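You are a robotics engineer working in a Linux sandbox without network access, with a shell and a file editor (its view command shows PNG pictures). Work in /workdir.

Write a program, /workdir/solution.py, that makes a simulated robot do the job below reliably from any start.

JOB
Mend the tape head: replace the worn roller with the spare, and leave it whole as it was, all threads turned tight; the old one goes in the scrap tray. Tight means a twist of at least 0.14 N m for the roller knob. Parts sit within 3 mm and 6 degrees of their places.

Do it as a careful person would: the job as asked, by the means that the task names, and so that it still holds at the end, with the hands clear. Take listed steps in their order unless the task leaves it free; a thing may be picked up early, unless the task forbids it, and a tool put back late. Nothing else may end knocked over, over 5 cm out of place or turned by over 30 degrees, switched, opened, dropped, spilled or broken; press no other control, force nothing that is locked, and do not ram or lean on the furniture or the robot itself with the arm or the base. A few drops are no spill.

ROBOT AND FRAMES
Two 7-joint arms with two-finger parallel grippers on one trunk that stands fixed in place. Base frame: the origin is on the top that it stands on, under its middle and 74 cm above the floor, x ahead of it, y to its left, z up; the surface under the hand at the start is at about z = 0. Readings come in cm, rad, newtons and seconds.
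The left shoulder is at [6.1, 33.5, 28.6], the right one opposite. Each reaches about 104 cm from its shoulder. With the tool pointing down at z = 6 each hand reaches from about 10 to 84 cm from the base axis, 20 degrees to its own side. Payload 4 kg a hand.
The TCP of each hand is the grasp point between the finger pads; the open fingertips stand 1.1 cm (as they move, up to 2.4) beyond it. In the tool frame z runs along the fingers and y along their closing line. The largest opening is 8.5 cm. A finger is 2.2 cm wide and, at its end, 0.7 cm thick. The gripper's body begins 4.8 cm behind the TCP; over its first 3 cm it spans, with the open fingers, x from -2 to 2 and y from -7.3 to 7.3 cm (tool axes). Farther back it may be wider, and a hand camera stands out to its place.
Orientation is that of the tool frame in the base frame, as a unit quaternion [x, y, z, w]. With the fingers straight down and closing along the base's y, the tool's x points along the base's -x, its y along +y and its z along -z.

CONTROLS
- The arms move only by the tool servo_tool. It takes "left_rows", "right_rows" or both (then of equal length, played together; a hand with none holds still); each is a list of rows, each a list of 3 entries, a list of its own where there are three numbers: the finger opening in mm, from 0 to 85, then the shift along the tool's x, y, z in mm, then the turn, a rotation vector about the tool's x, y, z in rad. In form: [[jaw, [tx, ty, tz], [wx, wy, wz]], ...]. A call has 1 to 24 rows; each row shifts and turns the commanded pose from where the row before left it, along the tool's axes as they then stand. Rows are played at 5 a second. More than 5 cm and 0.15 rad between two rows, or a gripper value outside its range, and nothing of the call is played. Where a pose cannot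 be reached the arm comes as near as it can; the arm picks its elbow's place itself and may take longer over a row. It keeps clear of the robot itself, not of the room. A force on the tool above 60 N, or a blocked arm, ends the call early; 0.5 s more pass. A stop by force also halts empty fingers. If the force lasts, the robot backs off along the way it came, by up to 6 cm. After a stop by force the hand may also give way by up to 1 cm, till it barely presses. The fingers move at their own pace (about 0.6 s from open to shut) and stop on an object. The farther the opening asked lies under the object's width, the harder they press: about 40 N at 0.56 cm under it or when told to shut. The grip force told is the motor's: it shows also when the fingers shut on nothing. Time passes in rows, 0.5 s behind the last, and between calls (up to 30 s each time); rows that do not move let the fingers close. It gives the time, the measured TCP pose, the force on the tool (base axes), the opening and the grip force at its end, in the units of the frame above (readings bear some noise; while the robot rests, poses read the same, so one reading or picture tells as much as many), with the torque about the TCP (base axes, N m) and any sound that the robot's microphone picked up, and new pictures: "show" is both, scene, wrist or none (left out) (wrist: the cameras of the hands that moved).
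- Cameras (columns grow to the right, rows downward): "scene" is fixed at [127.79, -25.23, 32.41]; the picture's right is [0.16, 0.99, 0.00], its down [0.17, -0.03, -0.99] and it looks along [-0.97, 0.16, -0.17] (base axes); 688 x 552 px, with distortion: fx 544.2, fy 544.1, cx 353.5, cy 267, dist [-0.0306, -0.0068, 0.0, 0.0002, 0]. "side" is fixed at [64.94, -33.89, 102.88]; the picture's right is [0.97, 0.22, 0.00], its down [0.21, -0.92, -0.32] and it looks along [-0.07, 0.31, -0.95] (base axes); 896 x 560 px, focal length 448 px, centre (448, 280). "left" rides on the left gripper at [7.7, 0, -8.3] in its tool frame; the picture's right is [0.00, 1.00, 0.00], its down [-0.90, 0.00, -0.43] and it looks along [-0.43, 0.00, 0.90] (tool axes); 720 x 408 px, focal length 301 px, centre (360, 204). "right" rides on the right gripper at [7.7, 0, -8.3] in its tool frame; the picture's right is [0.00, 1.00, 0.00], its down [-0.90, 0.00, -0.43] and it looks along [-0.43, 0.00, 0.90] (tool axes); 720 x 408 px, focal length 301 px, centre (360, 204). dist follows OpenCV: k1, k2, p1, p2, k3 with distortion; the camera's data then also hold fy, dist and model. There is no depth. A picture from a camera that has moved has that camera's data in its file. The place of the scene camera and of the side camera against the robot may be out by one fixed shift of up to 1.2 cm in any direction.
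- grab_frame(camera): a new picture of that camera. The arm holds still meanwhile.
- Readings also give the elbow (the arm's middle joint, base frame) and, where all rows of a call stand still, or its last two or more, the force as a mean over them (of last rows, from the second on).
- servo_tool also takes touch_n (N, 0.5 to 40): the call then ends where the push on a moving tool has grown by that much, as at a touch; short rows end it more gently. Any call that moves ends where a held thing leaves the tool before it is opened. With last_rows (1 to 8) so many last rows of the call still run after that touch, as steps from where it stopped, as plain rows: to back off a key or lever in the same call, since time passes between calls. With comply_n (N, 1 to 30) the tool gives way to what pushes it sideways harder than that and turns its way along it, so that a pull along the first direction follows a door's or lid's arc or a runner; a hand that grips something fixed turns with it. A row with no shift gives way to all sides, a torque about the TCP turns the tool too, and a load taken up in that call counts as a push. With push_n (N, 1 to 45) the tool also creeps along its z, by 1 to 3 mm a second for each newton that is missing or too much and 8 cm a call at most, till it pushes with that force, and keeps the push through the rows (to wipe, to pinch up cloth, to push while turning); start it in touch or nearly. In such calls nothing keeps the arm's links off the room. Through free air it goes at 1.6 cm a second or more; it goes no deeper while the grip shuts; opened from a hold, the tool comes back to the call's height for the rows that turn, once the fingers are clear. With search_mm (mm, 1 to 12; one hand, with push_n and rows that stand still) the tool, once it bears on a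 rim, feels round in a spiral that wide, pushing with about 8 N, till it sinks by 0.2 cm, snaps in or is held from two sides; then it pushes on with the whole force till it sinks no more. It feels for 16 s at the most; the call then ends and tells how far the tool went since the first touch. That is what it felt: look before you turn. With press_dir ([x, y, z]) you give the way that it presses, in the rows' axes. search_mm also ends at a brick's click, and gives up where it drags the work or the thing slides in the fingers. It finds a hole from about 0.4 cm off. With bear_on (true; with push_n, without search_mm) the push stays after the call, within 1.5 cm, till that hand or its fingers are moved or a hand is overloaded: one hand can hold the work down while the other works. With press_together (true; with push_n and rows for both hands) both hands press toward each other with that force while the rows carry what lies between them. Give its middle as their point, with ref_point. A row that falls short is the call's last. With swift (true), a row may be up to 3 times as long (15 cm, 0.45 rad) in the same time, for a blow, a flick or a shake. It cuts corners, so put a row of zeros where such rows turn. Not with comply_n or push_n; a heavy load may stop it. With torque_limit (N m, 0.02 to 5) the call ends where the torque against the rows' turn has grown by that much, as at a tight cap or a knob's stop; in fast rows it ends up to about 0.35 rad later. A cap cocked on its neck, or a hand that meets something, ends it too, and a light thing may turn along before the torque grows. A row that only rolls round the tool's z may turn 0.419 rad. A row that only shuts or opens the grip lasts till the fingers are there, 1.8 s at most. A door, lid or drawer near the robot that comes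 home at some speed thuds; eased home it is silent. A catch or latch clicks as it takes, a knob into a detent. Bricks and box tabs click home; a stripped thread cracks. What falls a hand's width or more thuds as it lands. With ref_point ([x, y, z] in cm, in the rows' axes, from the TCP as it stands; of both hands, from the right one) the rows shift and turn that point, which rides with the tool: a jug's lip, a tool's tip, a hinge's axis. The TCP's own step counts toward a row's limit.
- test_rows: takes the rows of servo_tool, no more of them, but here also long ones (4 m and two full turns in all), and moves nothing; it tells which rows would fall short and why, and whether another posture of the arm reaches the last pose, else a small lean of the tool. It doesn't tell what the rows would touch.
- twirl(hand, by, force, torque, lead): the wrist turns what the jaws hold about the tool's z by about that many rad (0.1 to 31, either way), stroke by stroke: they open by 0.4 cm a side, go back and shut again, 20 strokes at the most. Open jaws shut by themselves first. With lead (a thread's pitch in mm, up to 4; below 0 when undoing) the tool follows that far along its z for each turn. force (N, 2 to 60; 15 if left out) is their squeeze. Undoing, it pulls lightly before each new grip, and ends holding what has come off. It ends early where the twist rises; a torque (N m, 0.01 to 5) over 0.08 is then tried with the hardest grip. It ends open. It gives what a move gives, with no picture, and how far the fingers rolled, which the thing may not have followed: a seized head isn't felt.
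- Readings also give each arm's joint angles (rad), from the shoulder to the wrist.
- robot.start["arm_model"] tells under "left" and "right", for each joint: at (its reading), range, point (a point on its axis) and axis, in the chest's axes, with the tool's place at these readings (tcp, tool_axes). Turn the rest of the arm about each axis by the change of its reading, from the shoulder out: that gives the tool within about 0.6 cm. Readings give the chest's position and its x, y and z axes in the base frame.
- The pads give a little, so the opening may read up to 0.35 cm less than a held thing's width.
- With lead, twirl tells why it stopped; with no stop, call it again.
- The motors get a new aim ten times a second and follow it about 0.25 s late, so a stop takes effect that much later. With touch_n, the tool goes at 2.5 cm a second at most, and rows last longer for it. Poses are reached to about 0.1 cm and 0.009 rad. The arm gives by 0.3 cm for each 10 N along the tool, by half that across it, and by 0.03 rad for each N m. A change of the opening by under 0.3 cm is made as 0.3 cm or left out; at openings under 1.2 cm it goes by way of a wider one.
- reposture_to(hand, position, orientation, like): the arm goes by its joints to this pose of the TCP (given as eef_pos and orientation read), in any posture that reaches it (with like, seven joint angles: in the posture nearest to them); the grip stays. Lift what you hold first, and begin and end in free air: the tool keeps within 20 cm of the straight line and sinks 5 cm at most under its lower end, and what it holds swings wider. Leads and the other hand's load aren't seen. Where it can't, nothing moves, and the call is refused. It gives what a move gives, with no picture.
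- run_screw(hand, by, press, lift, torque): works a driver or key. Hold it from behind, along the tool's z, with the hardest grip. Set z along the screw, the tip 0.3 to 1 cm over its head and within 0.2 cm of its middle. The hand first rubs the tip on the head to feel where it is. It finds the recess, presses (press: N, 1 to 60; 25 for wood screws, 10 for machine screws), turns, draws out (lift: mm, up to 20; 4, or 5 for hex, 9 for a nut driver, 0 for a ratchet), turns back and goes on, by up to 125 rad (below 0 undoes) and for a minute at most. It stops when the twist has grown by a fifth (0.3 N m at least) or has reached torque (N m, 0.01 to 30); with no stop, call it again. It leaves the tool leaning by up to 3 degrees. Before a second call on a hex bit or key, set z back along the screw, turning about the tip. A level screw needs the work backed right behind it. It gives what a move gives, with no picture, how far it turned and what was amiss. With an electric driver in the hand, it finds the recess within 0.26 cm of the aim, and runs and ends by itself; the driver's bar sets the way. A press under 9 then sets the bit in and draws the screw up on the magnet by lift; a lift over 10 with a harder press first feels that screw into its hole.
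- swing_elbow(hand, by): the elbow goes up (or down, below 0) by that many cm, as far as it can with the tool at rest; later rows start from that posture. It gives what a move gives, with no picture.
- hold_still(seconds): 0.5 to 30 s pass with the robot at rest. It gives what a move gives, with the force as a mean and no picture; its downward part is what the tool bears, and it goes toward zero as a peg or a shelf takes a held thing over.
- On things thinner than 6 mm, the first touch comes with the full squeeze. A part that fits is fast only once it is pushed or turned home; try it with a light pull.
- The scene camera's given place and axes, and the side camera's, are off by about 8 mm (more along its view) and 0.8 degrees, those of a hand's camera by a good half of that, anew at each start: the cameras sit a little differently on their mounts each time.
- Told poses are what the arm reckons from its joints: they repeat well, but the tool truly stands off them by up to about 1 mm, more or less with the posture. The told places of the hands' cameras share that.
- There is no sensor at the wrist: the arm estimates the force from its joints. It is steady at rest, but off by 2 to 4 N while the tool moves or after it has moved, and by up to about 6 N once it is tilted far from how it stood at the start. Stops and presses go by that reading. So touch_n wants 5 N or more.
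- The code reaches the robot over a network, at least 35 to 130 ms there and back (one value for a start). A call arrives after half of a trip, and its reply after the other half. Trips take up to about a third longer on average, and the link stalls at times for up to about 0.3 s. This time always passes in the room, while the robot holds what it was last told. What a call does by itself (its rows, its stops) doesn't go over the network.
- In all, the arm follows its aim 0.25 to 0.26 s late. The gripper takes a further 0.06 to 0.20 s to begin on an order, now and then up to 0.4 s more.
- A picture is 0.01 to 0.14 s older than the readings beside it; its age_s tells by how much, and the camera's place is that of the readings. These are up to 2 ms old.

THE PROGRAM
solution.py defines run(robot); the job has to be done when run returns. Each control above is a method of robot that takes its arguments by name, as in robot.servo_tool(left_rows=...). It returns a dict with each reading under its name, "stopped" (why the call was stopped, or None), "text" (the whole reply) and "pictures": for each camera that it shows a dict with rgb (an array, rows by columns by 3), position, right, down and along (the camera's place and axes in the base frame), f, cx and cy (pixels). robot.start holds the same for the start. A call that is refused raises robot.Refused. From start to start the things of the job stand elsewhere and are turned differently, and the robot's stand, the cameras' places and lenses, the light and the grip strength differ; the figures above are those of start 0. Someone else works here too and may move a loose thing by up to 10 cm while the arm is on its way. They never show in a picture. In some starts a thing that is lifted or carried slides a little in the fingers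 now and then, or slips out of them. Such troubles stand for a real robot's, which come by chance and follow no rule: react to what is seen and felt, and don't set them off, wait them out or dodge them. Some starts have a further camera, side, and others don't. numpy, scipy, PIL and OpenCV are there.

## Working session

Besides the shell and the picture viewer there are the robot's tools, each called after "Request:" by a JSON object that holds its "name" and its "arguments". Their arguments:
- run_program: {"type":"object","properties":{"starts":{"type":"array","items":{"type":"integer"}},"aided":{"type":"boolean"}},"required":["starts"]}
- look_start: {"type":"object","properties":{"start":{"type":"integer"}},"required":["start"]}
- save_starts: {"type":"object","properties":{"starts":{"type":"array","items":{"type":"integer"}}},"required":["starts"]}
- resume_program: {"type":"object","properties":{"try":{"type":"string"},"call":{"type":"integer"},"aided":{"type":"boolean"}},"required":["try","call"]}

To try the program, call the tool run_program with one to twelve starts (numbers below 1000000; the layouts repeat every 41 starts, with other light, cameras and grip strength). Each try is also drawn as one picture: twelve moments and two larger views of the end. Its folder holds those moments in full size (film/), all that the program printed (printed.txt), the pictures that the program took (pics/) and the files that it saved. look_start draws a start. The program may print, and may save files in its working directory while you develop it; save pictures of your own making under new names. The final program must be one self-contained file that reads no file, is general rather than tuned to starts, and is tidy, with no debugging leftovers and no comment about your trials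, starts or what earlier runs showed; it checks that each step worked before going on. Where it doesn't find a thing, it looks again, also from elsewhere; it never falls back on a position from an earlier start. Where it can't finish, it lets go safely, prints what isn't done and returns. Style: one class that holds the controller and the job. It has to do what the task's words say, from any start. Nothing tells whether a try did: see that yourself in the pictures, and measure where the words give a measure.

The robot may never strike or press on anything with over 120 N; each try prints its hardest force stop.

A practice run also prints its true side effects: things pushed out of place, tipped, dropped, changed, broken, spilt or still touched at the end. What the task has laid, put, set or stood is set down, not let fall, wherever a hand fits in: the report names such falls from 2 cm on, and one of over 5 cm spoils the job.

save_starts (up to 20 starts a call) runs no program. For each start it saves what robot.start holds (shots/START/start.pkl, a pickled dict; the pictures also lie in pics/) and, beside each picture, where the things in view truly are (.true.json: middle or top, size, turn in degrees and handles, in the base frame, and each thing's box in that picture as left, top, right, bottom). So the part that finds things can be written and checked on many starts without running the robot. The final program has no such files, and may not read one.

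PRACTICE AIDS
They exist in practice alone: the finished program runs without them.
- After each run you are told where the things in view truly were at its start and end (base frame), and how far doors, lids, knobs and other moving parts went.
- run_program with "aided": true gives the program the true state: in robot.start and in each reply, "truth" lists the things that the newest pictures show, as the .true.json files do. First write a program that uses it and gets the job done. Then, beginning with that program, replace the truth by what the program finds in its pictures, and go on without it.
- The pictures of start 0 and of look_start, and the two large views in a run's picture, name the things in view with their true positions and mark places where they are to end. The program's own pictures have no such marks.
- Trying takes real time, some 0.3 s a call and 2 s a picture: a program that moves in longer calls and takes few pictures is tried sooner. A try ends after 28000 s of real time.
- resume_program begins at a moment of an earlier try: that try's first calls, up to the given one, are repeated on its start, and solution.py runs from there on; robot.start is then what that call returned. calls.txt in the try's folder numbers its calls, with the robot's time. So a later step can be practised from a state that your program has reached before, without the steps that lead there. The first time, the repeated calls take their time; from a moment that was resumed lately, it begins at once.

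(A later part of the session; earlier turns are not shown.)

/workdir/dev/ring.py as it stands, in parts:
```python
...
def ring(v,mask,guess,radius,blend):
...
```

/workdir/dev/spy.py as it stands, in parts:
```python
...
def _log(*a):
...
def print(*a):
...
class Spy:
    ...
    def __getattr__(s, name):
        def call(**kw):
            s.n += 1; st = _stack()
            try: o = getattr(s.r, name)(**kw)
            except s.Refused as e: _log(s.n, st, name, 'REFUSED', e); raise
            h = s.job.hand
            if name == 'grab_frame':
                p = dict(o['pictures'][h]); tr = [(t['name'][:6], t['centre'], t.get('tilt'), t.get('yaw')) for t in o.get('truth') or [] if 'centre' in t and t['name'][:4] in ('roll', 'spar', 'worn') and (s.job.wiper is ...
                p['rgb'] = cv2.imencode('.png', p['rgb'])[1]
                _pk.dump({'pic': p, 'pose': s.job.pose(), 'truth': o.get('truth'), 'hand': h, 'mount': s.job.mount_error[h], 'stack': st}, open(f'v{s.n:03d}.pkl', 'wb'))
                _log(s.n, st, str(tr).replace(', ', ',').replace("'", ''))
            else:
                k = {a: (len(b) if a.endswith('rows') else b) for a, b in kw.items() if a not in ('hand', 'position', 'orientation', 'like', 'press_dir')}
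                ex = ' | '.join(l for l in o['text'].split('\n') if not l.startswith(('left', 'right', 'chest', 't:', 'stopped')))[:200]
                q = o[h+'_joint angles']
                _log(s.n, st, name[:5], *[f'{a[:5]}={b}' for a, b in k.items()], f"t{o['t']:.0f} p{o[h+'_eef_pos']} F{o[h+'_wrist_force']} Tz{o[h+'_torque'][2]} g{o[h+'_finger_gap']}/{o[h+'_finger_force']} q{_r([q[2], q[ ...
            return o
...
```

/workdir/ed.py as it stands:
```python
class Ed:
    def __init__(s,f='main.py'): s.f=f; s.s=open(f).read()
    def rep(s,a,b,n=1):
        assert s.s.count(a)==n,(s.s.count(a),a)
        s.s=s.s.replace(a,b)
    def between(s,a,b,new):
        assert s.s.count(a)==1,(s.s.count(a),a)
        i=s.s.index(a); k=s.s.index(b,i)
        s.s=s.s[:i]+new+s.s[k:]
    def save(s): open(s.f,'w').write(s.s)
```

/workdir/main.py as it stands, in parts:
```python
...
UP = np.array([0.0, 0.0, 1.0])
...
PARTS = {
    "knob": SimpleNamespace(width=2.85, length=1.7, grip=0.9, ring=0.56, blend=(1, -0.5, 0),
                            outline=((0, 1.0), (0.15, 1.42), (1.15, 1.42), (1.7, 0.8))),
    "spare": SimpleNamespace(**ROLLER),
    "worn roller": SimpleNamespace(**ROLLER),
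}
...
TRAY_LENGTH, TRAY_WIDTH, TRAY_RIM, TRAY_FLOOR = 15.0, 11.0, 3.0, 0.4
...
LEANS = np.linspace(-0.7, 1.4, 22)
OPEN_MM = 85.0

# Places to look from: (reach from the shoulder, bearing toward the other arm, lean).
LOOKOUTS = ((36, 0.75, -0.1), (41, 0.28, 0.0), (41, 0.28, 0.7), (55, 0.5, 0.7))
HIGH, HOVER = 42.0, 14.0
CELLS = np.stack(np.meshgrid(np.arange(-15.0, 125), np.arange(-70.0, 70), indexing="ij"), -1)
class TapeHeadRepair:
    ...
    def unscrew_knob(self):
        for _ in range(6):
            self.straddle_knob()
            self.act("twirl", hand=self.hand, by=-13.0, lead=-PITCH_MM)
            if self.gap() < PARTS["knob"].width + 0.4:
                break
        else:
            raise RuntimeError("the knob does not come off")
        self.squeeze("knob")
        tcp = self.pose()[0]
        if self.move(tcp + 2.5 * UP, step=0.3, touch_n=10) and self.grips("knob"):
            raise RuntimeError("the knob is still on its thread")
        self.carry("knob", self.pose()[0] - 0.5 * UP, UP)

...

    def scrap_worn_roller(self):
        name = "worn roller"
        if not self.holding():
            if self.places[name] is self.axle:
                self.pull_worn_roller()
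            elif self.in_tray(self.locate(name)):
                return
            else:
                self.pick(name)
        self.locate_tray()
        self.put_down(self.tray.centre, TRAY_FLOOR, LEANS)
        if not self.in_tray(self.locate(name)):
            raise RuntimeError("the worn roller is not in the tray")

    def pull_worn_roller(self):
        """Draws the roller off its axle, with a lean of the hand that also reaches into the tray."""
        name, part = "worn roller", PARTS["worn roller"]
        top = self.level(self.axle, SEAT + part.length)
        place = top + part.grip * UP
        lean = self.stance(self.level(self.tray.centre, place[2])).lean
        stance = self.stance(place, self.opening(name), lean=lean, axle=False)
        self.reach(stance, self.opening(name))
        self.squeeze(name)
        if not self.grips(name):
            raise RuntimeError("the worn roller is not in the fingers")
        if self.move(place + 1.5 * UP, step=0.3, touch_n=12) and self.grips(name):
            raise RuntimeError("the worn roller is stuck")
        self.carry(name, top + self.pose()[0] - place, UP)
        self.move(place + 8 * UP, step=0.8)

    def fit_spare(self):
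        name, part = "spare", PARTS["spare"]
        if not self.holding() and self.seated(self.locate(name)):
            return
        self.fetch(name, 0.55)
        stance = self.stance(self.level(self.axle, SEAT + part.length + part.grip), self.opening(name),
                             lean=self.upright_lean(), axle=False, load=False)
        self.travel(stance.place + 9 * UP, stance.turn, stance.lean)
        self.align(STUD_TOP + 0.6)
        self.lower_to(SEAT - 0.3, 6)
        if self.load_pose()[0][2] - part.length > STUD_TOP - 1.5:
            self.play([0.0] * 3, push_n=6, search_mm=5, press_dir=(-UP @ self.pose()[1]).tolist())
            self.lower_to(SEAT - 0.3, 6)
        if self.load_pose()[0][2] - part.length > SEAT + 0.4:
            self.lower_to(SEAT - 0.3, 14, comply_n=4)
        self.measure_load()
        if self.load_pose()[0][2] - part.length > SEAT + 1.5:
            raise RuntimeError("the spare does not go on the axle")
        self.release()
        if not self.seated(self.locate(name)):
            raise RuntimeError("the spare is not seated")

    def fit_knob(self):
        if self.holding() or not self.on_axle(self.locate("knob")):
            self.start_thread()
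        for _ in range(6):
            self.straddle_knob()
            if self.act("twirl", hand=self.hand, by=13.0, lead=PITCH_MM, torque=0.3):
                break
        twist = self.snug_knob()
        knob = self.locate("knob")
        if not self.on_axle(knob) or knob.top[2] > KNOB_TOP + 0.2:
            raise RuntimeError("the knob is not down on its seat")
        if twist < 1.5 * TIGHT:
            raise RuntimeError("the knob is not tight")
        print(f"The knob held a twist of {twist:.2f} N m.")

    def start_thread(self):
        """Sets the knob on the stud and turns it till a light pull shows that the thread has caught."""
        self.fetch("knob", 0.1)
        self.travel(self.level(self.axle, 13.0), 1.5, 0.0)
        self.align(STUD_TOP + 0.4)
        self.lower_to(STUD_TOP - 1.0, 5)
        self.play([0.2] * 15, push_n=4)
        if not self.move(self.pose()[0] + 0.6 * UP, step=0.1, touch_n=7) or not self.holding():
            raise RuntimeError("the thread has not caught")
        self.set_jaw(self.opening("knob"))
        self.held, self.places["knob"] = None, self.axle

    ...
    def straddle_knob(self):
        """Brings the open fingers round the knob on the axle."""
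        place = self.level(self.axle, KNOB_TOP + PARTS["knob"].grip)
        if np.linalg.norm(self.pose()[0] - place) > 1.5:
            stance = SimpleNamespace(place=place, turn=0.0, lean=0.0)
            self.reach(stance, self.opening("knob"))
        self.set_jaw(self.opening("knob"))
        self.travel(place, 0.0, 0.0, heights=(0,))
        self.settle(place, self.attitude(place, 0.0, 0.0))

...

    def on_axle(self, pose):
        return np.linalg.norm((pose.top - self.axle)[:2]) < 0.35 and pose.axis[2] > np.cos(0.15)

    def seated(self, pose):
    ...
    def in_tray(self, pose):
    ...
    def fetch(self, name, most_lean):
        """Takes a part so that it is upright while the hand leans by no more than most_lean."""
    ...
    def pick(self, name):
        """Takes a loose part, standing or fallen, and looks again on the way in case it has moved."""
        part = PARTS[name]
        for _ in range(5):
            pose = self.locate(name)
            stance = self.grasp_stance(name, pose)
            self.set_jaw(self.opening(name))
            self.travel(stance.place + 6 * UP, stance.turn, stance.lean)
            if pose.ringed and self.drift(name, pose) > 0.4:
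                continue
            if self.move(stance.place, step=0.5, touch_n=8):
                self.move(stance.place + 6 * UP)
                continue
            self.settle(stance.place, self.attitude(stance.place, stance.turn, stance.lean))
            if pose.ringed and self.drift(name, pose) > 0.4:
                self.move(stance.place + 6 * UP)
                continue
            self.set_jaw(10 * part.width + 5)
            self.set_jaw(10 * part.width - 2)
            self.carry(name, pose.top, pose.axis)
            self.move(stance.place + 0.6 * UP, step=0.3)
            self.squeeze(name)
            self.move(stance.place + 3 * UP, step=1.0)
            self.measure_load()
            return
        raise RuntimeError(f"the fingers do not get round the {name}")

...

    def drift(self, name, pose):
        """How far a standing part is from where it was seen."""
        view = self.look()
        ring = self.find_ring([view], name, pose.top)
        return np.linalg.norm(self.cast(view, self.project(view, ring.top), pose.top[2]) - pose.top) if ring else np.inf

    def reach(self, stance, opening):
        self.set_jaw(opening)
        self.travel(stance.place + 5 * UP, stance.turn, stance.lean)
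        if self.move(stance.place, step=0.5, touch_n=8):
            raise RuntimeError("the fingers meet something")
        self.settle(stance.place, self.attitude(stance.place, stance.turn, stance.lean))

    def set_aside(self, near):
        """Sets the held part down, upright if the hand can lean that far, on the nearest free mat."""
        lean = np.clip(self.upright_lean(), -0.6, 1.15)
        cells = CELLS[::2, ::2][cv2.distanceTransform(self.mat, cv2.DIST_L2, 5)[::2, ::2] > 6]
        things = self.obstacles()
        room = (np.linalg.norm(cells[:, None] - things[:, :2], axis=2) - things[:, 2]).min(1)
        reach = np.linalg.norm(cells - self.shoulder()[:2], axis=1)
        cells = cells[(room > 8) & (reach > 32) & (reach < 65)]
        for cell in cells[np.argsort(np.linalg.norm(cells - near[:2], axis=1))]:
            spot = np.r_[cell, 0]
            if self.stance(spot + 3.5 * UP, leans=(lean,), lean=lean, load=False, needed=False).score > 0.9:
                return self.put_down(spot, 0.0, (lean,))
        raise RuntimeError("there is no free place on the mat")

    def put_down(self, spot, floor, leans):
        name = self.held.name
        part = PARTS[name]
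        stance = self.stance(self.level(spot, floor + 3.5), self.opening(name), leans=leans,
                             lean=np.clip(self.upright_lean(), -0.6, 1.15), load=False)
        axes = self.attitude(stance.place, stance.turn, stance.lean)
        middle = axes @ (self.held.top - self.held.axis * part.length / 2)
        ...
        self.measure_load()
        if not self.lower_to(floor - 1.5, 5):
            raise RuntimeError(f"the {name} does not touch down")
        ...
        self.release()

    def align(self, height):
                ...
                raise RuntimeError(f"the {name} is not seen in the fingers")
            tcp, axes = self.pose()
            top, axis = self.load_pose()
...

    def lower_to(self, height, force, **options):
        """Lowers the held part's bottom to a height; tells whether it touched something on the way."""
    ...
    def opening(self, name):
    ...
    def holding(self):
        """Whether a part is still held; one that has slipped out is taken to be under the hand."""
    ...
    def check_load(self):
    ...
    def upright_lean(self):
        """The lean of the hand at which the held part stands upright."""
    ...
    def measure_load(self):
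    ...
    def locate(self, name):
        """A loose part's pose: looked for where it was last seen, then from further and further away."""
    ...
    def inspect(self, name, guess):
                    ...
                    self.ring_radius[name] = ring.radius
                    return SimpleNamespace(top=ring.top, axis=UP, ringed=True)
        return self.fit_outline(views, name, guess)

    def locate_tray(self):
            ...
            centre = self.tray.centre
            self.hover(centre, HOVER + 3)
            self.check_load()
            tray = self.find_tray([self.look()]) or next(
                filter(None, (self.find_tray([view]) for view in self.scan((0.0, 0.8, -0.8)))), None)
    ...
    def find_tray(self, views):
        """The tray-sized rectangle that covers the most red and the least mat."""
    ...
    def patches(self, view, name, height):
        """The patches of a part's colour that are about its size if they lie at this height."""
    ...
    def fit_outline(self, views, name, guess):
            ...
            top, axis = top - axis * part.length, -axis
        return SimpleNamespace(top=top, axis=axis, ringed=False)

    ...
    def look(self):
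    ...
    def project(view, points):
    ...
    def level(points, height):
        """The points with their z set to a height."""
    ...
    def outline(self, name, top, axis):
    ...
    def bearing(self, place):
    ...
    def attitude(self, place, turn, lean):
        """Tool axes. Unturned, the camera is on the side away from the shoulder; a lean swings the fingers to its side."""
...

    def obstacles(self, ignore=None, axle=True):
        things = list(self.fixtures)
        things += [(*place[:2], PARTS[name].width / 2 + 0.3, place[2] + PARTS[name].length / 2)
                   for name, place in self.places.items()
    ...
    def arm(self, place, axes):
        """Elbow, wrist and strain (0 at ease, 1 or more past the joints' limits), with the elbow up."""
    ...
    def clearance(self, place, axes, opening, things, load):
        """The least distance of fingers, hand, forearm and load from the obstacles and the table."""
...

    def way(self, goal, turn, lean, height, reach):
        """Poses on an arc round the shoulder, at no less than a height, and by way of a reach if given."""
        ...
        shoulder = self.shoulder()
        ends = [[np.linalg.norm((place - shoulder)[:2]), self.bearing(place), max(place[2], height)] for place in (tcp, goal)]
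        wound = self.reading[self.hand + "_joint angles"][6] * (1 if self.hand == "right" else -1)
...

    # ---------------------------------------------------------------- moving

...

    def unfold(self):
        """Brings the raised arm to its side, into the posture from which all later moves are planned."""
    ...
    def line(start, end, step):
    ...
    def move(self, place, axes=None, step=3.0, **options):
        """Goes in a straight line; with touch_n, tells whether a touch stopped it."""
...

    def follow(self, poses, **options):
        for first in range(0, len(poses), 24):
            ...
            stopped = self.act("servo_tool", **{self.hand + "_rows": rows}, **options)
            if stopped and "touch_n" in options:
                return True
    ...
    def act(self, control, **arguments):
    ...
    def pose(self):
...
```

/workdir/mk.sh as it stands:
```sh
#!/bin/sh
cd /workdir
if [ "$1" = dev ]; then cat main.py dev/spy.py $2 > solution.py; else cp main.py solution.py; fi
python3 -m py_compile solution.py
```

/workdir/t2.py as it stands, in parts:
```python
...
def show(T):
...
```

```bash
cd /workdir && python3 - <<'E'
from ed import *
e=Ed()
e.between("    def scrap_worn_roller(self):","    def pull_worn_roller(",'''    def scrap_worn_roller(self):
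        name = "worn roller"
        self.locate_tray()
        if not self.holding():
            if self.places[name] is self.axle:
                self.pull_worn_roller()
            elif self.in_tray(self.locate(name)):
                return
            else:
                self.pick(name)
        self.carry_to(self.tray.centre, LEANS)
        tray = self.find_tray([self.look()])
        if tray and np.linalg.norm(tray.centre - self.tray.centre) > 3:
            self.locate_tray()
            self.carry_to(self.tray.centre, LEANS)
        self.set_down(TRAY_FLOOR)
        self.locate_tray()
        if not self.in_tray(self.locate(name)):
            raise RuntimeError("the worn roller is not in the tray")

''')
e.rep('''        if not self.holding() and self.seated(self.locate(name)):
            return
        self.fetch(name, 0.55)
''','''        if not self.holding() and self.by_axle(name) and self.seated(self.locate(name)):
            return
        self.fetch(name, 0.3)
''')
e.rep("self.travel(stance.place + 9 * UP, stance.turn, stance.lean)\n        self.align","self.travel(stance.place + 8 * UP, stance.turn, stance.lean)\n        self.align")
e.rep('''        if self.holding() or not self.on_axle(self.locate("knob")):''','''        if self.holding() or not (self.by_axle("knob") and self.on_axle(self.locate("knob"))):''')
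e.rep('''        if not self.move(self.pose()[0] + 0.6 * UP, step=0.1, touch_n=7) or not self.holding():
            raise''','''        tcp = self.pose()[0]
        self.move(tcp + 0.8 * UP, step=0.1, touch_n=8)
        if not self.holding() or self.pose()[0][2] > tcp[2] + 0.35:
            raise''')
e.rep('''        self.travel(place, 0.0, 0.0, heights=(0,))
''','''        self.follow(self.way(place, 0.0, 0.0))
''')
e.rep('''    def on_axle(self, pose):''','''    def by_axle(self, name):
        return np.linalg.norm((self.places[name] - self.axle)[:2]) < 4

    def on_axle(self, pose):''')
e.rep("if pose.ringed and self.drift(name, pose) > 0.4:","if self.has_moved(name, pose):",2)
e.between("    def drift(self","    def reach(",'''    def has_moved(self, name, pose):
        """Whether the part's patch is no longer where its outline should show."""
        def centroid(pixels):
            moments = cv2.moments(cv2.convexHull(np.float32(pixels)))
            return np.array([moments["m10"], moments["m01"]]) / max(moments["m00"], 1)

        view = self.look()
        expected = centroid(self.project(view, self.outline(name, pose.top, pose.axis)))
        slack = 0.5 * view.f / np.linalg.norm(pose.top - view.at)
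        return all(np.linalg.norm(centroid(patch.pixels) - expected) > slack
                   for patch in self.patches(view, name, pose.top[2]))

''')
e.rep("                return self.put_down(spot, 0.0, (lean,))\n","                self.carry_to(spot, (lean,))\n                return self.set_down(0.0)\n")
e.between("    def put_down(self","        if not self.lower_to(floor - 1.5, 5):",'''    def carry_to(self, spot, leans):
        """Brings the held part over a spot, as nearly upright as the leans allow."""
        name = self.held.name
        stance = self.stance(self.level(spot, 3.5), self.opening(name), leans=leans,
                             lean=np.clip(self.upright_lean(), -0.6, 1.15), load=False)
        axes = self.attitude(stance.place, stance.turn, stance.lean)
        middle = axes @ (self.held.top - self.held.axis * PARTS[name].length / 2)
        self.travel(self.level(spot - middle, LOW), stance.turn, stance.lean)

    def set_down(self, floor):
        name = self.held.name
        self.measure_load()
''')
e.rep("return SimpleNamespace(top=ring.top, axis=UP, ringed=True)","return SimpleNamespace(top=ring.top, axis=UP)")
e.rep("return SimpleNamespace(top=top, axis=axis, ringed=False)","return SimpleNamespace(top=top, axis=axis)")
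e.rep('''            self.hover(centre, HOVER + 3)
            self.check_load()
''','''            self.hover(centre, HOVER + 4)
''')
e.rep("HIGH, HOVER = 42.0, 14.0","HIGH, HOVER, LOW = 42.0, 14.0, 8.0")
e.between("    def way(self","        tcp, axes = self.pose()",'''    def way(self, goal, turn, lean, reach=None):
        """Poses on an arc round the shoulder, by way of a reach if given."""
''')
e.rep("self.bearing(place), max(place[2], height)] for place in (tcp, goal)]","self.bearing(place), place[2]] for place in (tcp, goal)]")
e.between("    # ---------------------------------------------------------------- moving","    def unfold(",'''    def lifted(self, poses, things):
        """The poses raised just clear of the obstacles, and the room left. A load is kept low."""
        def room(place, axes):
            strain = self.arm(place, axes)[2]
            return min(self.clearance(place, axes, self.jaw, things, True), ROOM) - 5 * max(strain - 1, 0)

        heights = []
        for place, axes in poses:
            lowest = max(min(poses[0][0][2], poses[-1][0][2]) if self.held else place[2], LOW)
            options = []
            for height in np.arange(lowest, max(lowest, HIGH) + 1, 1.0):
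                options.append((round(room(self.level(place, height), axes), 1), -height))
                if options[-1][0] >= ROOM:
                    break
            heights.append(-max(options)[1])
        apart = np.abs(np.subtract.outer(*[np.arange(len(poses))] * 2))
        heights = (np.array(heights) - 3 * np.maximum(apart - 1, 0)).max(1)
        poses = [(self.level(place, height), axes) for (place, axes), height in zip(poses, heights)]
        return poses, min(room(*pose) for pose in poses)

    def in_reach(self, poses):
        rows = self.rows(poses[::-(len(poses) // 24 + 1)][::-1])
        return "fall short" not in self.robot.test_rows(**rows)["text"]

    # ---------------------------------------------------------------- moving

    def hover(self, place, height=HOVER, needed=True):
        """Points the fingers at a place from some way off."""
        stance = self.stance(self.level(place, 2.0), depth=height - 2.0, needed=needed)
        if stance.score == -np.inf or stance.room < 0.5:
            return False
        self.travel(stance.place, stance.turn, stance.lean)
        return True

    def travel(self, goal, turn, lean):
        """Goes by the shortest way that is clear and that the arm can follow."""
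        things = self.obstacles()
        ways = []
        for reach in (None, 46, 60):
            poses, room = self.lifted(self.way(goal, turn, lean, reach), things)
            poses = self.line(self.pose(), poses[0], 2.0) + poses[1:] + self.line(poses[-1], (goal, poses[-1][1]), 2.0)
            ways.append((room - 0.02 * len(poses) - 5 * (not self.in_reach(poses)), poses))
            if ways[-1][0] + 0.02 * len(poses) > ROOM - 0.3:
                break
        self.follow(max(ways, key=lambda way: way[0])[1])

''')
e.rep("OPEN_MM = 85.0","OPEN_MM = 85.0\nROOM = 1.8")
e.between("    def follow(self","            if stopped and \"touch_n\"",'''    def rows(self, poses):
        """The rows that lead from the measured pose through these poses, keyed for this hand."""
        starts = [self.pose()] + poses
        return {self.hand + "_rows": [[self.jaw, (10 * (place - tcp) @ axes).tolist(),
                                       Rotation.from_matrix(axes.T @ turned).as_rotvec().tolist()]
                                      for (tcp, axes), (place, turned) in zip(starts, poses)]}

    def follow(self, poses, **options):
        for first in range(0, len(poses), 24):
            batch = poses[first:first + 24]
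            stopped = self.act("servo_tool", **self.rows(batch), **options)
            tcp, axes = batch[-1]
''')
e.save()
e=Ed('dev/spy.py')
e.rep("            if name == 'grab_frame':","            if name == 'test_rows':\n                if 'short' in o['text']: _log(s.n, st, o['text'][:150])\n            elif name == 'grab_frame':")
e.rep("'drift'","'has_moved'")
e.save()
E
grep -n "ringed\|put_down\|drift" main.py; sed -n '/def way/,/def lifted/p' main.py
```

```text
    def way(self, goal, turn, lean, reach=None):
        """Poses on an arc round the shoulder, by way of a reach if given."""
        tcp, axes = self.pose()
        shoulder = self.shoulder()
        ends = [[np.linalg.norm((place - shoulder)[:2]), self.bearing(place), place[2]] for place in (tcp, goal)]
        wound = self.reading[self.hand + "_joint angles"][6] * (1 if self.hand == "right" else -1)
        ends[0] += [wound + self.wrap(np.arctan2(axes[0, 1], -axes[1, 1]) - ends[0][1] - wound),
                    np.arctan2(axes[2, 0], -axes[2, 2])]
        ends[1] += [turn, lean]
        if reach:
            ends[1:1] = [[reach, *end[1:3], 0.0, 0.0] for end in ends]
        poses = []
        for first, last in zip(ends, ends[1:]):
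            change = np.abs(np.subtract(last, first))
            length = np.linalg.norm(change[:3] * (1, max(first[0], last[0]), 1))
            count = int(max(length / 3, (change[1] + change[3] + change[4]) / 0.12)) + 2
            for radius, bearing, z, turned, leant in np.linspace(first, last, count):
                place = self.level(shoulder[:2] + radius * np.array([np.cos(bearing), np.sin(bearing)]), z)
                poses.append((place, self.attitude(place, turned, leant)))
        return poses

    def lifted(self, poses, things):
```

```bash
cd /workdir && python3 - <<'E'
from ed import *
e=Ed()
e.rep('''            ways.append((room - 0.02 * len(poses) - 5 * (not self.in_reach(poses)), poses))
            if ways[-1][0] + 0.02 * len(poses) > ROOM - 0.3:
                break
        self.follow(max(ways, key=lambda way: way[0])[1])
''','''            ways.append((room if self.in_reach(poses) else room - 5, poses))
            if ways[-1][0] > ROOM - 0.3:
                break
        self.follow(max(ways, key=lambda way: way[0] - 0.02 * len(way[1]))[1])
''')
e.rep('''        things = self.obstacles()
        ways = []''','''        things = self.obstacles(slack=10.0)
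        ways = []''')
e.rep('''    def obstacles(self, ignore=None, axle=True):
''','''    def obstacles(self, ignore=None, axle=True, slack=0.3):
        """All that stands on the table; a loose part may be up to slack from where it was seen."""
''')
e.rep("PARTS[name].width / 2 + 0.3, place[2]","PARTS[name].width / 2 + slack, place[2]")
e.save()
E
./mk.sh dev
```

```text
(no output)
```

Request:
{"name": "run_program", "arguments": {"starts": [0,5,19,13,12,7,20,33,14,3,24,36], "aided": true}}

```text
start 0: the program ran to its end; ended at 667 s after 253 calls; force stops 0; side effects: none; picture: runs/016_start0/film.png
truly, at the start (base frame, cm): spare middle [59.8, -21.2, 2.5], turned 30.0 degrees; wiping roller middle [58.5, -9.0, 4.3], turned 0.0 degrees; roller knob middle [41.5, -9.0, 7.8], turned 0.0 degrees; roller knob middle [58.5, -9.0, 7.8], turned 0.0 degrees; worn roller middle [41.5, -9.0, 4.3], turned 0.0 degrees; scrap tray top [19.8, 1.0, 0.4], turned 29.0 degrees; tape head leaflet middle [53.6, 25.3, 13.3], turned 11.0 degrees; scrap tray middle [19.8, 1.0, 1.5], turned 29.0 degrees
truly, at the end (base frame, cm): spare middle [41.5, -9.0, 4.3], turned 52.0 degrees; wiping roller middle [58.5, -9.0, 4.3], turned 0.0 degrees; roller knob middle [41.5, -9.0, 7.8], turned -46.0 degrees; roller knob middle [58.5, -9.0, 7.8], turned 0.0 degrees; worn roller middle [20.0, 1.0, 2.9], turned 34.0 degrees; scrap tray top [19.8, 1.0, 0.4], turned 29.0 degrees
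fit_knob: the knob is not down on its seat
The knob held a twist of 0.42 N m.
The tape head is mended.

start 5: the program ran to its end; ended at 729 s after 299 calls; force stops 0; side effects: none; picture: runs/016_start5/film.png
truly, at the start (base frame, cm): spare middle [88.7, -10.3, 2.5], turned 98.0 degrees; wiping roller middle [63.5, -14.0, 4.3], turned 0.0 degrees; roller knob middle [46.5, -14.0, 7.8], turned 0.0 degrees; roller knob middle [63.5, -14.0, 7.8], turned 0.0 degrees; worn roller middle [46.5, -14.0, 4.3], turned 0.0 degrees; scrap tray top [28.2, -7.4, 0.4], turned -22.0 degrees; tape head leaflet middle [54.6, 18.5, 13.3], turned 15.0 degrees; scrap tray middle [28.2, -7.4, 1.5], turned -22.0 degrees
truly, at the end (base frame, cm): spare middle [46.6, -14.0, 4.3], turned 126.0 degrees; wiping roller middle [63.5, -14.0, 4.3], turned 0.0 degrees; roller knob middle [46.5, -14.0, 7.8], turned -55.0 degrees; roller knob middle [63.5, -14.0, 7.8], turned 0.0 degrees; worn roller middle [28.0, -7.9, 2.9], turned 24.0 degrees; scrap tray top [28.2, -7.4, 0.4], turned -22.0 degrees
park_knob: something is under the knob
fit_knob: the knob is not down on its seat
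The knob held a twist of 0.44 N m.
The tape head is mended.

start 19: the program ran to its end; ended at 424 s after 192 calls; force stops 0; side effects: none; picture: runs/016_start19/film.png
truly, at the start (base frame, cm): spare middle [7.7, -11.0, 2.5], turned -47.0 degrees; wiping roller middle [21.0, -8.5, 4.3], turned -90.0 degrees; roller knob middle [21.0, 8.5, 7.8], turned -90.0 degrees; roller knob middle [21.0, -8.5, 7.8], turned -90.0 degrees; worn roller middle [21.0, 8.5, 4.3], turned -90.0 degrees; scrap tray top [22.7, 26.4, 0.4], turned -92.0 degrees; tape head leaflet middle [50.6, -6.0, 13.3], turned -105.0 degrees; scrap tray middle [22.7, 26.4, 1.5], turned -92.0 degrees
truly, at the end (base frame, cm): spare middle [7.7, -11.0, 2.5], turned -47.0 degrees; wiping roller middle [21.0, -8.5, 4.3], turned -90.0 degrees; roller knob middle [11.0, 10.0, 0.9], turned 157.0 degrees; roller knob middle [21.0, -8.5, 7.8], turned -90.0 degrees; worn roller middle [22.1, 26.1, 2.9], turned -108.0 degrees; scrap tray top [22.7, 26.4, 0.4], turned -92.0 degrees; tape head leaflet middle [50.6, -6.0, 13.3], turned -105.0 degrees
fit_spare: the arm falls short
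fit_spare: the arm falls short
fit_spare: the arm falls short
fit_spare: the arm falls short
fit_spare: the arm falls short
fit_spare: the arm falls short
fit_spare: the arm falls short
fit_spare: the arm falls short
fit_spare: the arm falls short
fit_spare: the arm falls short
fit_spare: the arm falls short
fit_spare: the arm falls short
Not done: fit the spare; screw the knob tight.

start 13: the program ran to its end; ended at 714 s after 255 calls; force stops 0; side effects: none; picture: runs/016_start13/film.png
truly, at the start (base frame, cm): spare middle [45.3, 8.9, 2.5], turned 15.0 degrees; wiping roller middle [51.5, 9.0, 4.3], turned -180.0 degrees; roller knob middle [68.5, 9.0, 7.8], turned 180.0 degrees; roller knob middle [51.5, 9.0, 7.8], turned 180.0 degrees; worn roller middle [68.5, 9.0, 4.3], turned 180.0 degrees; scrap tray top [88.5, -1.7, 0.4], turned 172.0 degrees; tape head leaflet middle [67.7, -27.2, 13.3], turned 167.0 degrees
truly, at the end (base frame, cm): spare middle [68.5, 9.0, 4.3], turned 25.0 degrees; wiping roller middle [51.5, 9.0, 4.3], turned -180.0 degrees; roller knob middle [68.5, 9.0, 7.8], turned -100.0 degrees; roller knob middle [51.5, 9.0, 7.8], turned 180.0 degrees; worn roller middle [89.0, -2.0, 2.9], turned 140.0 degrees; scrap tray top [88.5, -1.7, 0.4], turned 172.0 degrees
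fit_knob: the part is no longer in the fingers
fit_knob: the knob is not down on its seat
The knob held a twist of 0.47 N m.
The tape head is mended.

start 12: the program ran to its end; ended at 701 s after 259 calls; force stops 0; side effects: none; picture: runs/016_start12/film.png
truly, at the start (base frame, cm): spare middle [96.6, -4.4, 2.5], turned -31.0 degrees; wiping roller middle [68.5, -9.0, 4.3], turned 0.0 degrees; roller knob middle [51.5, -9.0, 7.8], turned 0.0 degrees; roller knob middle [68.5, -9.0, 7.8], turned 0.0 degrees; worn roller middle [51.5, -9.0, 4.3], turned 0.0 degrees; scrap tray top [36.6, -3.1, 0.4], turned -36.0 degrees; tape head leaflet middle [58.9, 24.6, 13.3], turned -15.0 degrees; scrap tray middle [36.6, -3.1, 1.5], turned -36.0 degrees
truly, at the end (base frame, cm): spare middle [51.5, -9.0, 4.3], turned -16.0 degrees; wiping roller middle [68.5, -9.0, 4.3], turned 0.0 degrees; roller knob middle [51.5, -9.0, 7.8], turned -52.0 degrees; roller knob middle [68.5, -9.0, 7.8], turned 0.0 degrees; worn roller middle [36.1, -2.8, 2.9], turned 16.0 degrees; scrap tray top [36.6, -3.1, 0.4], turned -36.0 degrees
fit_spare: the part is no longer in the fingers
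The knob held a twist of 0.37 N m.
The tape head is mended.

start 7: the program ran to its end; ended at 653 s after 210 calls; force stops 0; side effects: none; picture: runs/016_start7/film.png
truly, at the start (base frame, cm): spare middle [23.3, 12.8, 2.5], turned 123.0 degrees; wiping roller middle [41.5, 9.0, 4.3], turned 180.0 degrees; roller knob middle [58.5, 9.0, 7.8], turned 180.0 degrees; roller knob middle [41.5, 9.0, 7.8], turned 180.0 degrees; worn roller middle [58.5, 9.0, 4.3], turned 180.0 degrees; scrap tray top [75.5, 11.7, 0.4], turned -161.0 degrees; tape head leaflet middle [62.7, -20.9, 13.3], turned -167.0 degrees
truly, at the end (base frame, cm): spare middle [58.6, 9.0, 4.3], turned 147.0 degrees; wiping roller middle [41.5, 9.0, 4.3], turned 180.0 degrees; roller knob middle [58.5, 9.0, 7.8], turned 106.0 degrees; roller knob middle [41.5, 9.0, 7.8], turned 180.0 degrees; worn roller middle [75.1, 12.0, 2.9], turned -173.0 degrees; scrap tray top [75.5, 11.7, 0.4], turned -161.0 degrees
The knob held a twist of 0.38 N m.
The tape head is mended.

start 20: the program ran to its end; ended at 723 s after 278 calls; force stops 0; side effects: none; picture: runs/016_start20/film.png
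truly, at the start (base frame, cm): spare middle [53.2, -0.1, 2.5], turned 133.0 degrees; wiping roller middle [54.8, 13.8, 4.3], turned 45.0 degrees; roller knob middle [42.8, 1.8, 7.8], turned 45.0 degrees; roller knob middle [54.8, 13.8, 7.8], turned 45.0 degrees; worn roller middle [42.8, 1.8, 4.3], turned 45.0 degrees; scrap tray top [38.1, -10.8, 0.4], turned 58.0 degrees; tape head leaflet middle [34.5, 32.2, 13.3], turned 45.0 degrees; scrap tray middle [38.1, -10.8, 1.5], turned 58.0 degrees
truly, at the end (base frame, cm): spare middle [42.8, 1.8, 4.3], turned 136.0 degrees; wiping roller middle [54.8, 13.8, 4.3], turned 45.0 degrees; roller knob middle [42.8, 1.8, 7.8], turned 23.0 degrees; roller knob middle [54.8, 13.8, 7.8], turned 45.0 degrees; worn roller middle [37.9, -10.9, 2.9], turned 27.0 degrees; scrap tray top [38.1, -10.8, 0.4], turned 58.0 degrees
fit_knob: the knob is not down on its seat
The knob held a twist of 0.38 N m.
The tape head is mended.

start 33: the program ran to its end; ended at 1353 s after 1023 calls; force stops 0; side effects: none; picture: runs/016_start33/film.png
truly, at the start (base frame, cm): spare middle [9.1, -22.3, 2.5], turned -91.0 degrees; wiping roller middle [21.0, -8.5, 4.3], turned -90.0 degrees; roller knob middle [21.0, 8.5, 7.8], turned -90.0 degrees; roller knob middle [21.0, -8.5, 7.8], turned -90.0 degrees; worn roller middle [21.0, 8.5, 4.3], turned -90.0 degrees; scrap tray top [27.5, 31.5, 0.4], turned -104.0 degrees; tape head leaflet middle [56.2, 11.1, 13.3], turned -106.0 degrees; scrap tray middle [27.5, 31.5, 1.5], turned -104.0 degrees
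truly, at the end (base frame, cm): spare middle [9.1, -22.3, 2.5], turned -91.0 degrees; wiping roller middle [21.0, -8.5, 4.3], turned -90.0 degrees; roller knob middle [15.0, 0.0, 0.9], turned 145.0 degrees; roller knob middle [21.0, -8.5, 7.8], turned -90.0 degrees; worn roller middle [26.9, 31.1, 2.9], turned -129.0 degrees; scrap tray top [27.5, 31.5, 0.4], turned -104.0 degrees
fit_spare: the fingers do not get round the spare
fit_spare: the fingers do not get round the spare
fit_spare: the fingers do not get round the spare
fit_spare: the fingers do not get round the spare
fit_spare: the fingers do not get round the spare
fit_spare: the fingers do not get round the spare
fit_spare: the fingers do not get round the spare
fit_spare: the fingers do not get round the spare
fit_spare: the fingers do not get round the spare
fit_spare: the fingers do not get round the spare
fit_spare: the fingers do not get round the spare
fit_spare: the fingers do not get round the spare
Not done: fit the spare; screw the knob tight.

start 14: the program ran to its end; ended at 666 s after 229 calls; force stops 0; side effects: none; picture: runs/016_start14/film.png
truly, at the start (base frame, cm): spare middle [68.6, 6.1, 2.5], turned -130.0 degrees; wiping roller middle [68.5, -9.0, 4.3], turned 0.0 degrees; roller knob middle [51.5, -9.0, 7.8], turned 0.0 degrees; roller knob middle [68.5, -9.0, 7.8], turned 0.0 degrees; worn roller middle [51.5, -9.0, 4.3], turned 0.0 degrees; scrap tray top [26.5, -6.1, 0.4], turned 24.0 degrees; tape head leaflet middle [59.4, 25.5, 13.3], turned -12.0 degrees; scrap tray middle [26.5, -6.1, 1.5], turned 24.0 degrees
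truly, at the end (base frame, cm): spare middle [51.5, -8.9, 4.3], turned -107.0 degrees; wiping roller middle [68.5, -9.0, 4.3], turned 0.0 degrees; roller knob middle [51.5, -9.0, 7.8], turned -52.0 degrees; roller knob middle [68.5, -9.0, 7.8], turned 0.0 degrees; worn roller middle [26.0, -5.9, 2.9], turned 37.0 degrees; scrap tray top [26.5, -6.1, 0.4], turned 24.0 degrees
fit_spare: the arm falls short
fit_spare: the arm falls short
The knob held a twist of 0.37 N m.
The tape head is mended.

start 3: the program ran to its end; ended at 686 s after 256 calls; force stops 0; side effects: none; picture: runs/016_start3/film.png
truly, at the start (base frame, cm): spare middle [64.3, -16.1, 2.5], turned 7.0 degrees; wiping roller middle [73.5, -14.0, 4.3], turned 0.0 degrees; roller knob middle [56.5, -14.0, 7.8], turned 0.0 degrees; roller knob middle [73.5, -14.0, 7.8], turned 0.0 degrees; worn roller middle [56.5, -14.0, 4.3], turned 0.0 degrees; scrap tray top [39.8, -4.2, 0.4], turned -17.0 degrees; tape head leaflet middle [69.2, 22.7, 13.3], turned 4.0 degrees; scrap tray middle [39.8, -4.2, 1.5], turned -17.0 degrees
truly, at the end (base frame, cm): spare middle [56.5, -14.0, 4.3], turned -46.0 degrees; wiping roller middle [73.5, -14.0, 4.3], turned 0.0 degrees; roller knob middle [56.5, -14.0, 7.8], turned -59.0 degrees; roller knob middle [73.5, -14.0, 7.8], turned 0.0 degrees; worn roller middle [39.1, -4.1, 2.9], turned 21.0 degrees; scrap tray top [39.8, -4.2, 0.4], turned -17.0 degrees
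fit_knob: the knob is not down on its seat
The knob held a twist of 0.38 N m.
The tape head is mended.

start 24: the program ran to its end; ended at 683 s after 247 calls; force stops 0; side effects: none; picture: runs/016_start24/film.png
truly, at the start (base frame, cm): spare middle [45.4, 10.0, 2.5], turned -85.0 degrees; wiping roller middle [51.5, 9.0, 4.3], turned 180.0 degrees; roller knob middle [68.5, 9.0, 7.8], turned 180.0 degrees; roller knob middle [51.5, 9.0, 7.8], turned 180.0 degrees; worn roller middle [68.5, 9.0, 4.3], turned 180.0 degrees; scrap tray top [89.9, 3.2, 0.4], turned 149.0 degrees; tape head leaflet middle [72.6, -22.8, 13.3], turned -175.0 degrees
truly, at the end (base frame, cm): spare middle [68.5, 9.0, 4.3], turned -75.0 degrees; wiping roller middle [51.5, 9.0, 4.3], turned 180.0 degrees; roller knob middle [68.5, 9.0, 7.8], turned -114.0 degrees; roller knob middle [51.5, 9.0, 7.8], turned 180.0 degrees; worn roller middle [89.9, 2.9, 2.9], turned -153.0 degrees; scrap tray top [89.9, 3.2, 0.4], turned 149.0 degrees
fit_knob: the knob is not down on its seat
The knob held a twist of 0.35 N m.
The tape head is mended.

start 36: the program ran to its end; ended at 573 s after 241 calls; force stops 0; side effects: none; picture: runs/016_start36/film.png
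truly, at the start (base frame, cm): spare middle [9.7, -15.8, 2.5], turned -144.0 degrees; wiping roller middle [21.0, -8.5, 4.3], turned -90.0 degrees; roller knob middle [21.0, 8.5, 7.8], turned -90.0 degrees; roller knob middle [21.0, -8.5, 7.8], turned -90.0 degrees; worn roller middle [21.0, 8.5, 4.3], turned -90.0 degrees; scrap tray top [20.5, 27.6, 0.4], turned -86.0 degrees; tape head leaflet middle [53.9, 13.0, 13.3], turned -106.0 degrees; scrap tray middle [20.5, 27.6, 1.5], turned -86.0 degrees
truly, at the end (base frame, cm): spare middle [9.7, -15.8, 2.5], turned -144.0 degrees; wiping roller middle [21.0, -8.5, 4.3], turned -90.0 degrees; roller knob middle [10.9, 9.8, 0.9], turned 156.0 degrees; roller knob middle [21.0, -8.5, 7.8], turned -90.0 degrees; worn roller middle [20.1, 27.0, 2.9], turned -113.0 degrees; scrap tray top [20.5, 27.6, 0.4], turned -86.0 degrees
scrap_worn_roller: the arm falls short
scrap_worn_roller: the arm falls short
scrap_worn_roller: the arm falls short
scrap_worn_roller: the arm falls short
scrap_worn_roller: the arm falls short
scrap_worn_roller: the arm falls short
scrap_worn_roller: the arm falls short
scrap_worn_roller: the arm falls short
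scrap_worn_roller: the arm falls short
scrap_worn_roller: the arm falls short
scrap_worn_roller: the arm falls short
scrap_worn_roller: the arm falls short
Not done: put the worn roller in the tray; fit the spare; screw the knob tight.
```

```bash
cd /workdir; cat > ctx.py <<'E'
"""python3 ctx.py RUN [k-th trouble] [lines before] [part]: the log just before a printed trouble"""
import sys,subprocess
run=sys.argv[1]; k=int(sys.argv[2]) if len(sys.argv)>2 else 0; n=int(sys.argv[3]) if len(sys.argv)>3 else 8
L=subprocess.run(['python3','lg.py',run,'0','9999']+sys.argv[4:],capture_output=True,text=True).stdout.split('\n')
i=[i for i,l in enumerate(L) if l.startswith('##')][k]
print('==',run); print('\n'.join(L[max(0,i-n):i+1]))
E
python3 ctx.py 016_start19 0 7 spare -q; python3 ctx.py 016_start36 0 7 spare -q;  python3 ctx.py 016_start14 0 7 spare -q; python3 ctx.py 016_start33 0 14 spare -q
```

```text
== 016_start19
126 inspect>look (spare,[7.7,-11.0,2.5],0,-47.0)
  find_ring {top: [22.04,26.02,5.4],axis: [-0.0,0.01,1.0],radius: 0.89}
  stance {place: [3.92,-10.87,14.0],turn: -0.2,lean: -0.0,room: 1.29,score: 0.94}
127 travel>in_reach right hand would fall short: row 13, 14, 15, 16, 17 (row 13: the arm would meet the robot's body; short by 2.2 cm and 0.017 rad; another posture of th
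128 travel>in_reach right hand would fall short: row 11, 12, 13, 14 (row 11: the arm would meet the robot's body; short by 5.7 cm and 0.017 rad; another posture of the ar
129 travel>in_reach right hand would fall short: row 7, 8, 9, 10, 11, 14, 15, 16, 17 (row 7: the arm would meet the other arm; short by 5.2 cm and 0.087 rad; another post
130 hover>travel r18 t373 p[7.1,0.96,13.94] F[-0.7,0.4,-0.3] Tz-0.06 g8.5/0.2 q[-0.4,0.2,0.7,-0.3]
## fit_spare: the arm falls short
== 016_start36
122 inspect>set_jaw r2 t377 p[20.07,27.05,17.98] F[0.9,0.0,-0.8] Tz0.07 g8.52/0.1 q[-0.3,0.2,1.3,-0.1]
  stance {place: [15.96,27.75,14.0],turn: -1.2,lean: -0.0,room: 1.06,score: 0.96}
123 travel>in_reach right hand would fall short: row 13, 14, 15 (row 13: the arm would meet the other arm; short by 1.9 cm and 0.0 rad; another posture of the arm reaches
124 travel>in_reach right hand would fall short: row 15, 16, 17 (row 15: the arm would meet the other arm; short by 2.0 cm and 0.0 rad; another posture of the arm reaches
125 travel>in_reach right hand would fall short: row 15, 16, 17 (row 15: the arm would meet the other arm; short by 2.0 cm and 0.0 rad; another posture of the arm reaches
126 hover>travel r24 t383 p[15.97,27.69,25.06] F[-2.4,-0.6,0.8] Tz-0.02 g8.52/0.1 q[-0.1,0.1,1.5,-1.2]
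127 hover>travel r6 t384 p[15.94,27.78,23.31] F[-0.2,0.0,0.6] Tz0.12 g8.52/0.0 q[-0.1,0.1,1.5,-1.2]
## scrap_worn_roller: the arm falls short
== 016_start14
135 pick>move r2 t390 p[68.54,5.96,4.04] F[1.8,-0.6,-2.0] Tz-0.13 g3.96/5.0 q[0.1,0.1,1.1,-0.7]
136 squeeze>set_jaw r2 t391 p[68.55,5.93,4.07] F[1.5,-0.5,-2.5] Tz-0.21 g3.96/31.2 q[0.1,0.1,1.1,-0.7]
137 pick>move r3 t392 p[68.63,5.99,6.42] F[1.0,-3.5,-1.3] Tz-0.06 g3.96/31.3 q[0.1,0.1,1.1,-0.7]
138 measure_load>look (spare,[68.5,6.0,5.5],0,-130.0)
  find_ring {top: [68.59,5.93,8.02],axis: [0.01,0.0,1.0],radius: 0.86}
  stance {place: [51.55,-9.08,5.3],turn: 0.0,lean: 0.21,room: 1.75,score: 1.2}
140 fit_spare>travel r14 t396 p[51.9,-8.83,14.95] F[2.3,-1.0,19.0] Tz-0.02 g3.89/21.3 q[-0.1,0.1,0.6,-0.1]
## fit_spare: the arm falls short
== 016_start33
183 inspect>look (spare,[9.1,-22.3,2.5],0,-91.0)
  stance {place: [15.13,-20.62,13.46],turn: 0.0,lean: -0.3,room: 6.79,score: 0.5}
185 hover>travel r8 t437 p[15.14,-20.69,13.48] F[0.8,1.3,-0.1] Tz0.03 g8.53/0.0 q[-0.1,0.0,0.8,-0.0]
186 inspect>look (spare,[9.1,-22.3,2.5],0,-91.0)
  find_ring {top: [9.19,-22.35,5.01],axis: [0.0,0.0,1.0],radius: 0.87}
  stance {place: [9.19,-22.35,3.51],turn: 0.0,lean: -0.6,room: 2.36,score: 0.2}
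187 pick>set_jaw r2 t439 p[15.13,-20.67,13.48] F[0.9,1.3,-0.1] Tz0.04 g5.64/0.0 q[-0.1,0.0,0.8,-0.0]
189 pick>travel r8 t441 p[9.17,-22.28,9.5] F[1.0,0.3,0.9] Tz0.2 g5.64/0.1 q[-0.2,0.1,0.9,-0.1]
190 has_moved>look (spare,[9.1,-22.3,2.5],0,-91.0)
  has_moved False
191 pick>move r12 touch=8 t444 p[9.19,-22.33,3.45] F[1.2,0.9,0.2] Tz0.2 g5.64/0.0 q[-0.2,0.2,0.6,-0.2]
192 has_moved>look (spare,[9.1,-22.3,2.5],0,-91.0)
  has_moved True
193 pick>move r3 t446 p[9.15,-22.35,9.55] F[-0.3,0.7,-1.9] Tz-0.05 g5.64/0.1 q[-0.2,0.1,0.9,-0.1]
## fit_spare: the fingers do not get round the spare
```

```bash
cd /workdir && python3 ctx.py 016_start0 0 7 roll; python3 ctx.py 016_start20 0 4 roll;  python3 ctx.py 016_start5 0 9 roll; python3 ctx.py 016_start13 0 10 roll; python3 ctx.py 016_start12 0 10 spare
```

```text
== 016_start0
217 hover>travel r5 t622 p[43.84,-12.22,13.96] F[1.0,0.3,-0.7] Tz0.19 g8.51/0.0
218 inspect>look (roller,[41.5,-9.0,7.8],0,-46.0)
  find_ring None
  stance {place: [35.73,-12.8,14.0],turn: 0.0,lean: 0.0,room: 6.49,score: 1.2}
220 hover>travel r5 t623 p[35.69,-12.8,14.05] F[0.4,0.5,0.7] Tz0.03 g8.51/0.1
221 inspect>look (roller,[41.5,-9.0,7.8],0,-46.0)
  fit_outline {top: [41.59,-8.86,7.47],axis: [0.08,-0.02,-1.0]}
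## fit_knob: the knob is not down on its seat
== 016_start20
  stance {place: [37.81,-3.1,14.0],turn: 0.0,lean: 0.0,room: 6.49,score: 1.2}
245 hover>travel r5 t678 p[37.75,-3.06,13.95] F[0.7,-0.8,0.0] Tz0.08 g8.5/0.1
246 inspect>look (roller,[42.8,1.8,7.8],0,23.0)
  fit_outline {top: [42.99,1.77,7.51],axis: [0.03,0.07,-1.0]}
## fit_knob: the knob is not down on its seat
== 016_start5
74 unscrew_knob>move r9 touch=10 t299 p[46.49,-14.02,12.8] F[1.7,-0.4,-0.7] Tz-0.17 g2.85/35.7
  stance {place: [45.0,-24.0,3.5],turn: 0.0,lean: -0.0,room: 2.3,score: 1.2}
78 carry_to>travel r24 t306 p[47.41,-13.61,14.05] F[1.3,0.2,-2.1] Tz0.18 g2.81/35.7
79 carry_to>travel r16 t310 p[44.88,-24.06,7.95] F[2.3,1.4,-2.1] Tz-0.06 g2.81/35.8
80 measure_load>look (roller,[44.9,-24.1,6.5],1,-151.0)
  find_ring {top: [44.73,-24.18,7.29],axis: [-0.01,-0.01,1.0],radius: 0.56}
81 lower_to>move r24 touch=5 t314 p[44.86,-23.98,5.42] F[-0.7,-0.1,-0.8] Tz0.06 g2.81/36.1 STOP 15 the force on the tool changed by as mu
82 measure_load>look (roller,[44.9,-24.0,4.0],0,-151.0)
  find_ring {top: [44.73,-24.11,4.77],axis: [-0.01,-0.01,1.0],radius: 0.56}
## park_knob: something is under the knob
== 016_start13
160 has_moved>look (roller,[61.1,16.0,0.9],0,-167.0)
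  has_moved False
161 pick>move r13 touch=8 t428 p[61.06,16.05,2.64] F[0.3,-0.1,0.3] Tz-0.05 g4.48/0.0
162 has_moved>look (roller,[61.1,16.0,0.9],0,-167.0)
  has_moved False
163 pick>set_jaw r2 t430 p[61.05,16.05,2.62] F[0.2,-0.1,0.5] Tz-0.04 g3.39/0.1
164 pick>set_jaw r2 t431 p[61.04,16.05,2.62] F[0.3,-0.1,0.4] Tz-0.05 g2.91/17.0
165 pick>move r3 t432 p[61.11,16.09,3.26] F[-1.1,0.9,-0.6] Tz-0.13 g2.91/17.7
166 squeeze>set_jaw r2 t433 p[61.11,16.09,3.25] F[-1.1,0.9,-0.7] Tz-0.12 g2.91/37.5
167 pick>move r3 t435 p[61.04,16.04,5.68] F[-0.5,0.3,-0.3] Tz-0.26 g2.91/0.2
## fit_knob: the part is no longer in the fingers
== 016_start12
129 has_moved>look (spare,[96.6,-4.4,2.5],0,-31.0)
  has_moved False
130 pick>move r13 touch=8 t387 p[96.45,-4.41,3.38] F[2.1,0.0,0.4] Tz0.37 g5.6/0.0
131 has_moved>look (spare,[96.6,-4.4,2.5],0,-31.0)
  has_moved False
132 pick>set_jaw r2 t388 p[96.45,-4.4,3.4] F[2.0,-0.1,0.4] Tz0.36 g4.48/0.1
133 pick>set_jaw r2 t389 p[96.45,-4.41,3.39] F[2.3,-0.2,0.4] Tz0.33 g3.88/2.6
134 pick>move r2 t390 p[96.37,-4.31,3.86] F[2.3,-0.7,-0.2] Tz0.44 g3.88/2.6
135 squeeze>set_jaw r2 t391 p[96.41,-4.33,3.97] F[2.2,-0.3,0.6] Tz0.43 g3.88/24.8
136 pick>move r3 t392 p[96.36,-4.36,6.36] F[2.6,-0.8,0.9] Tz0.39 g3.92/0.2
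## fit_spare: the part is no longer in the fingers
```

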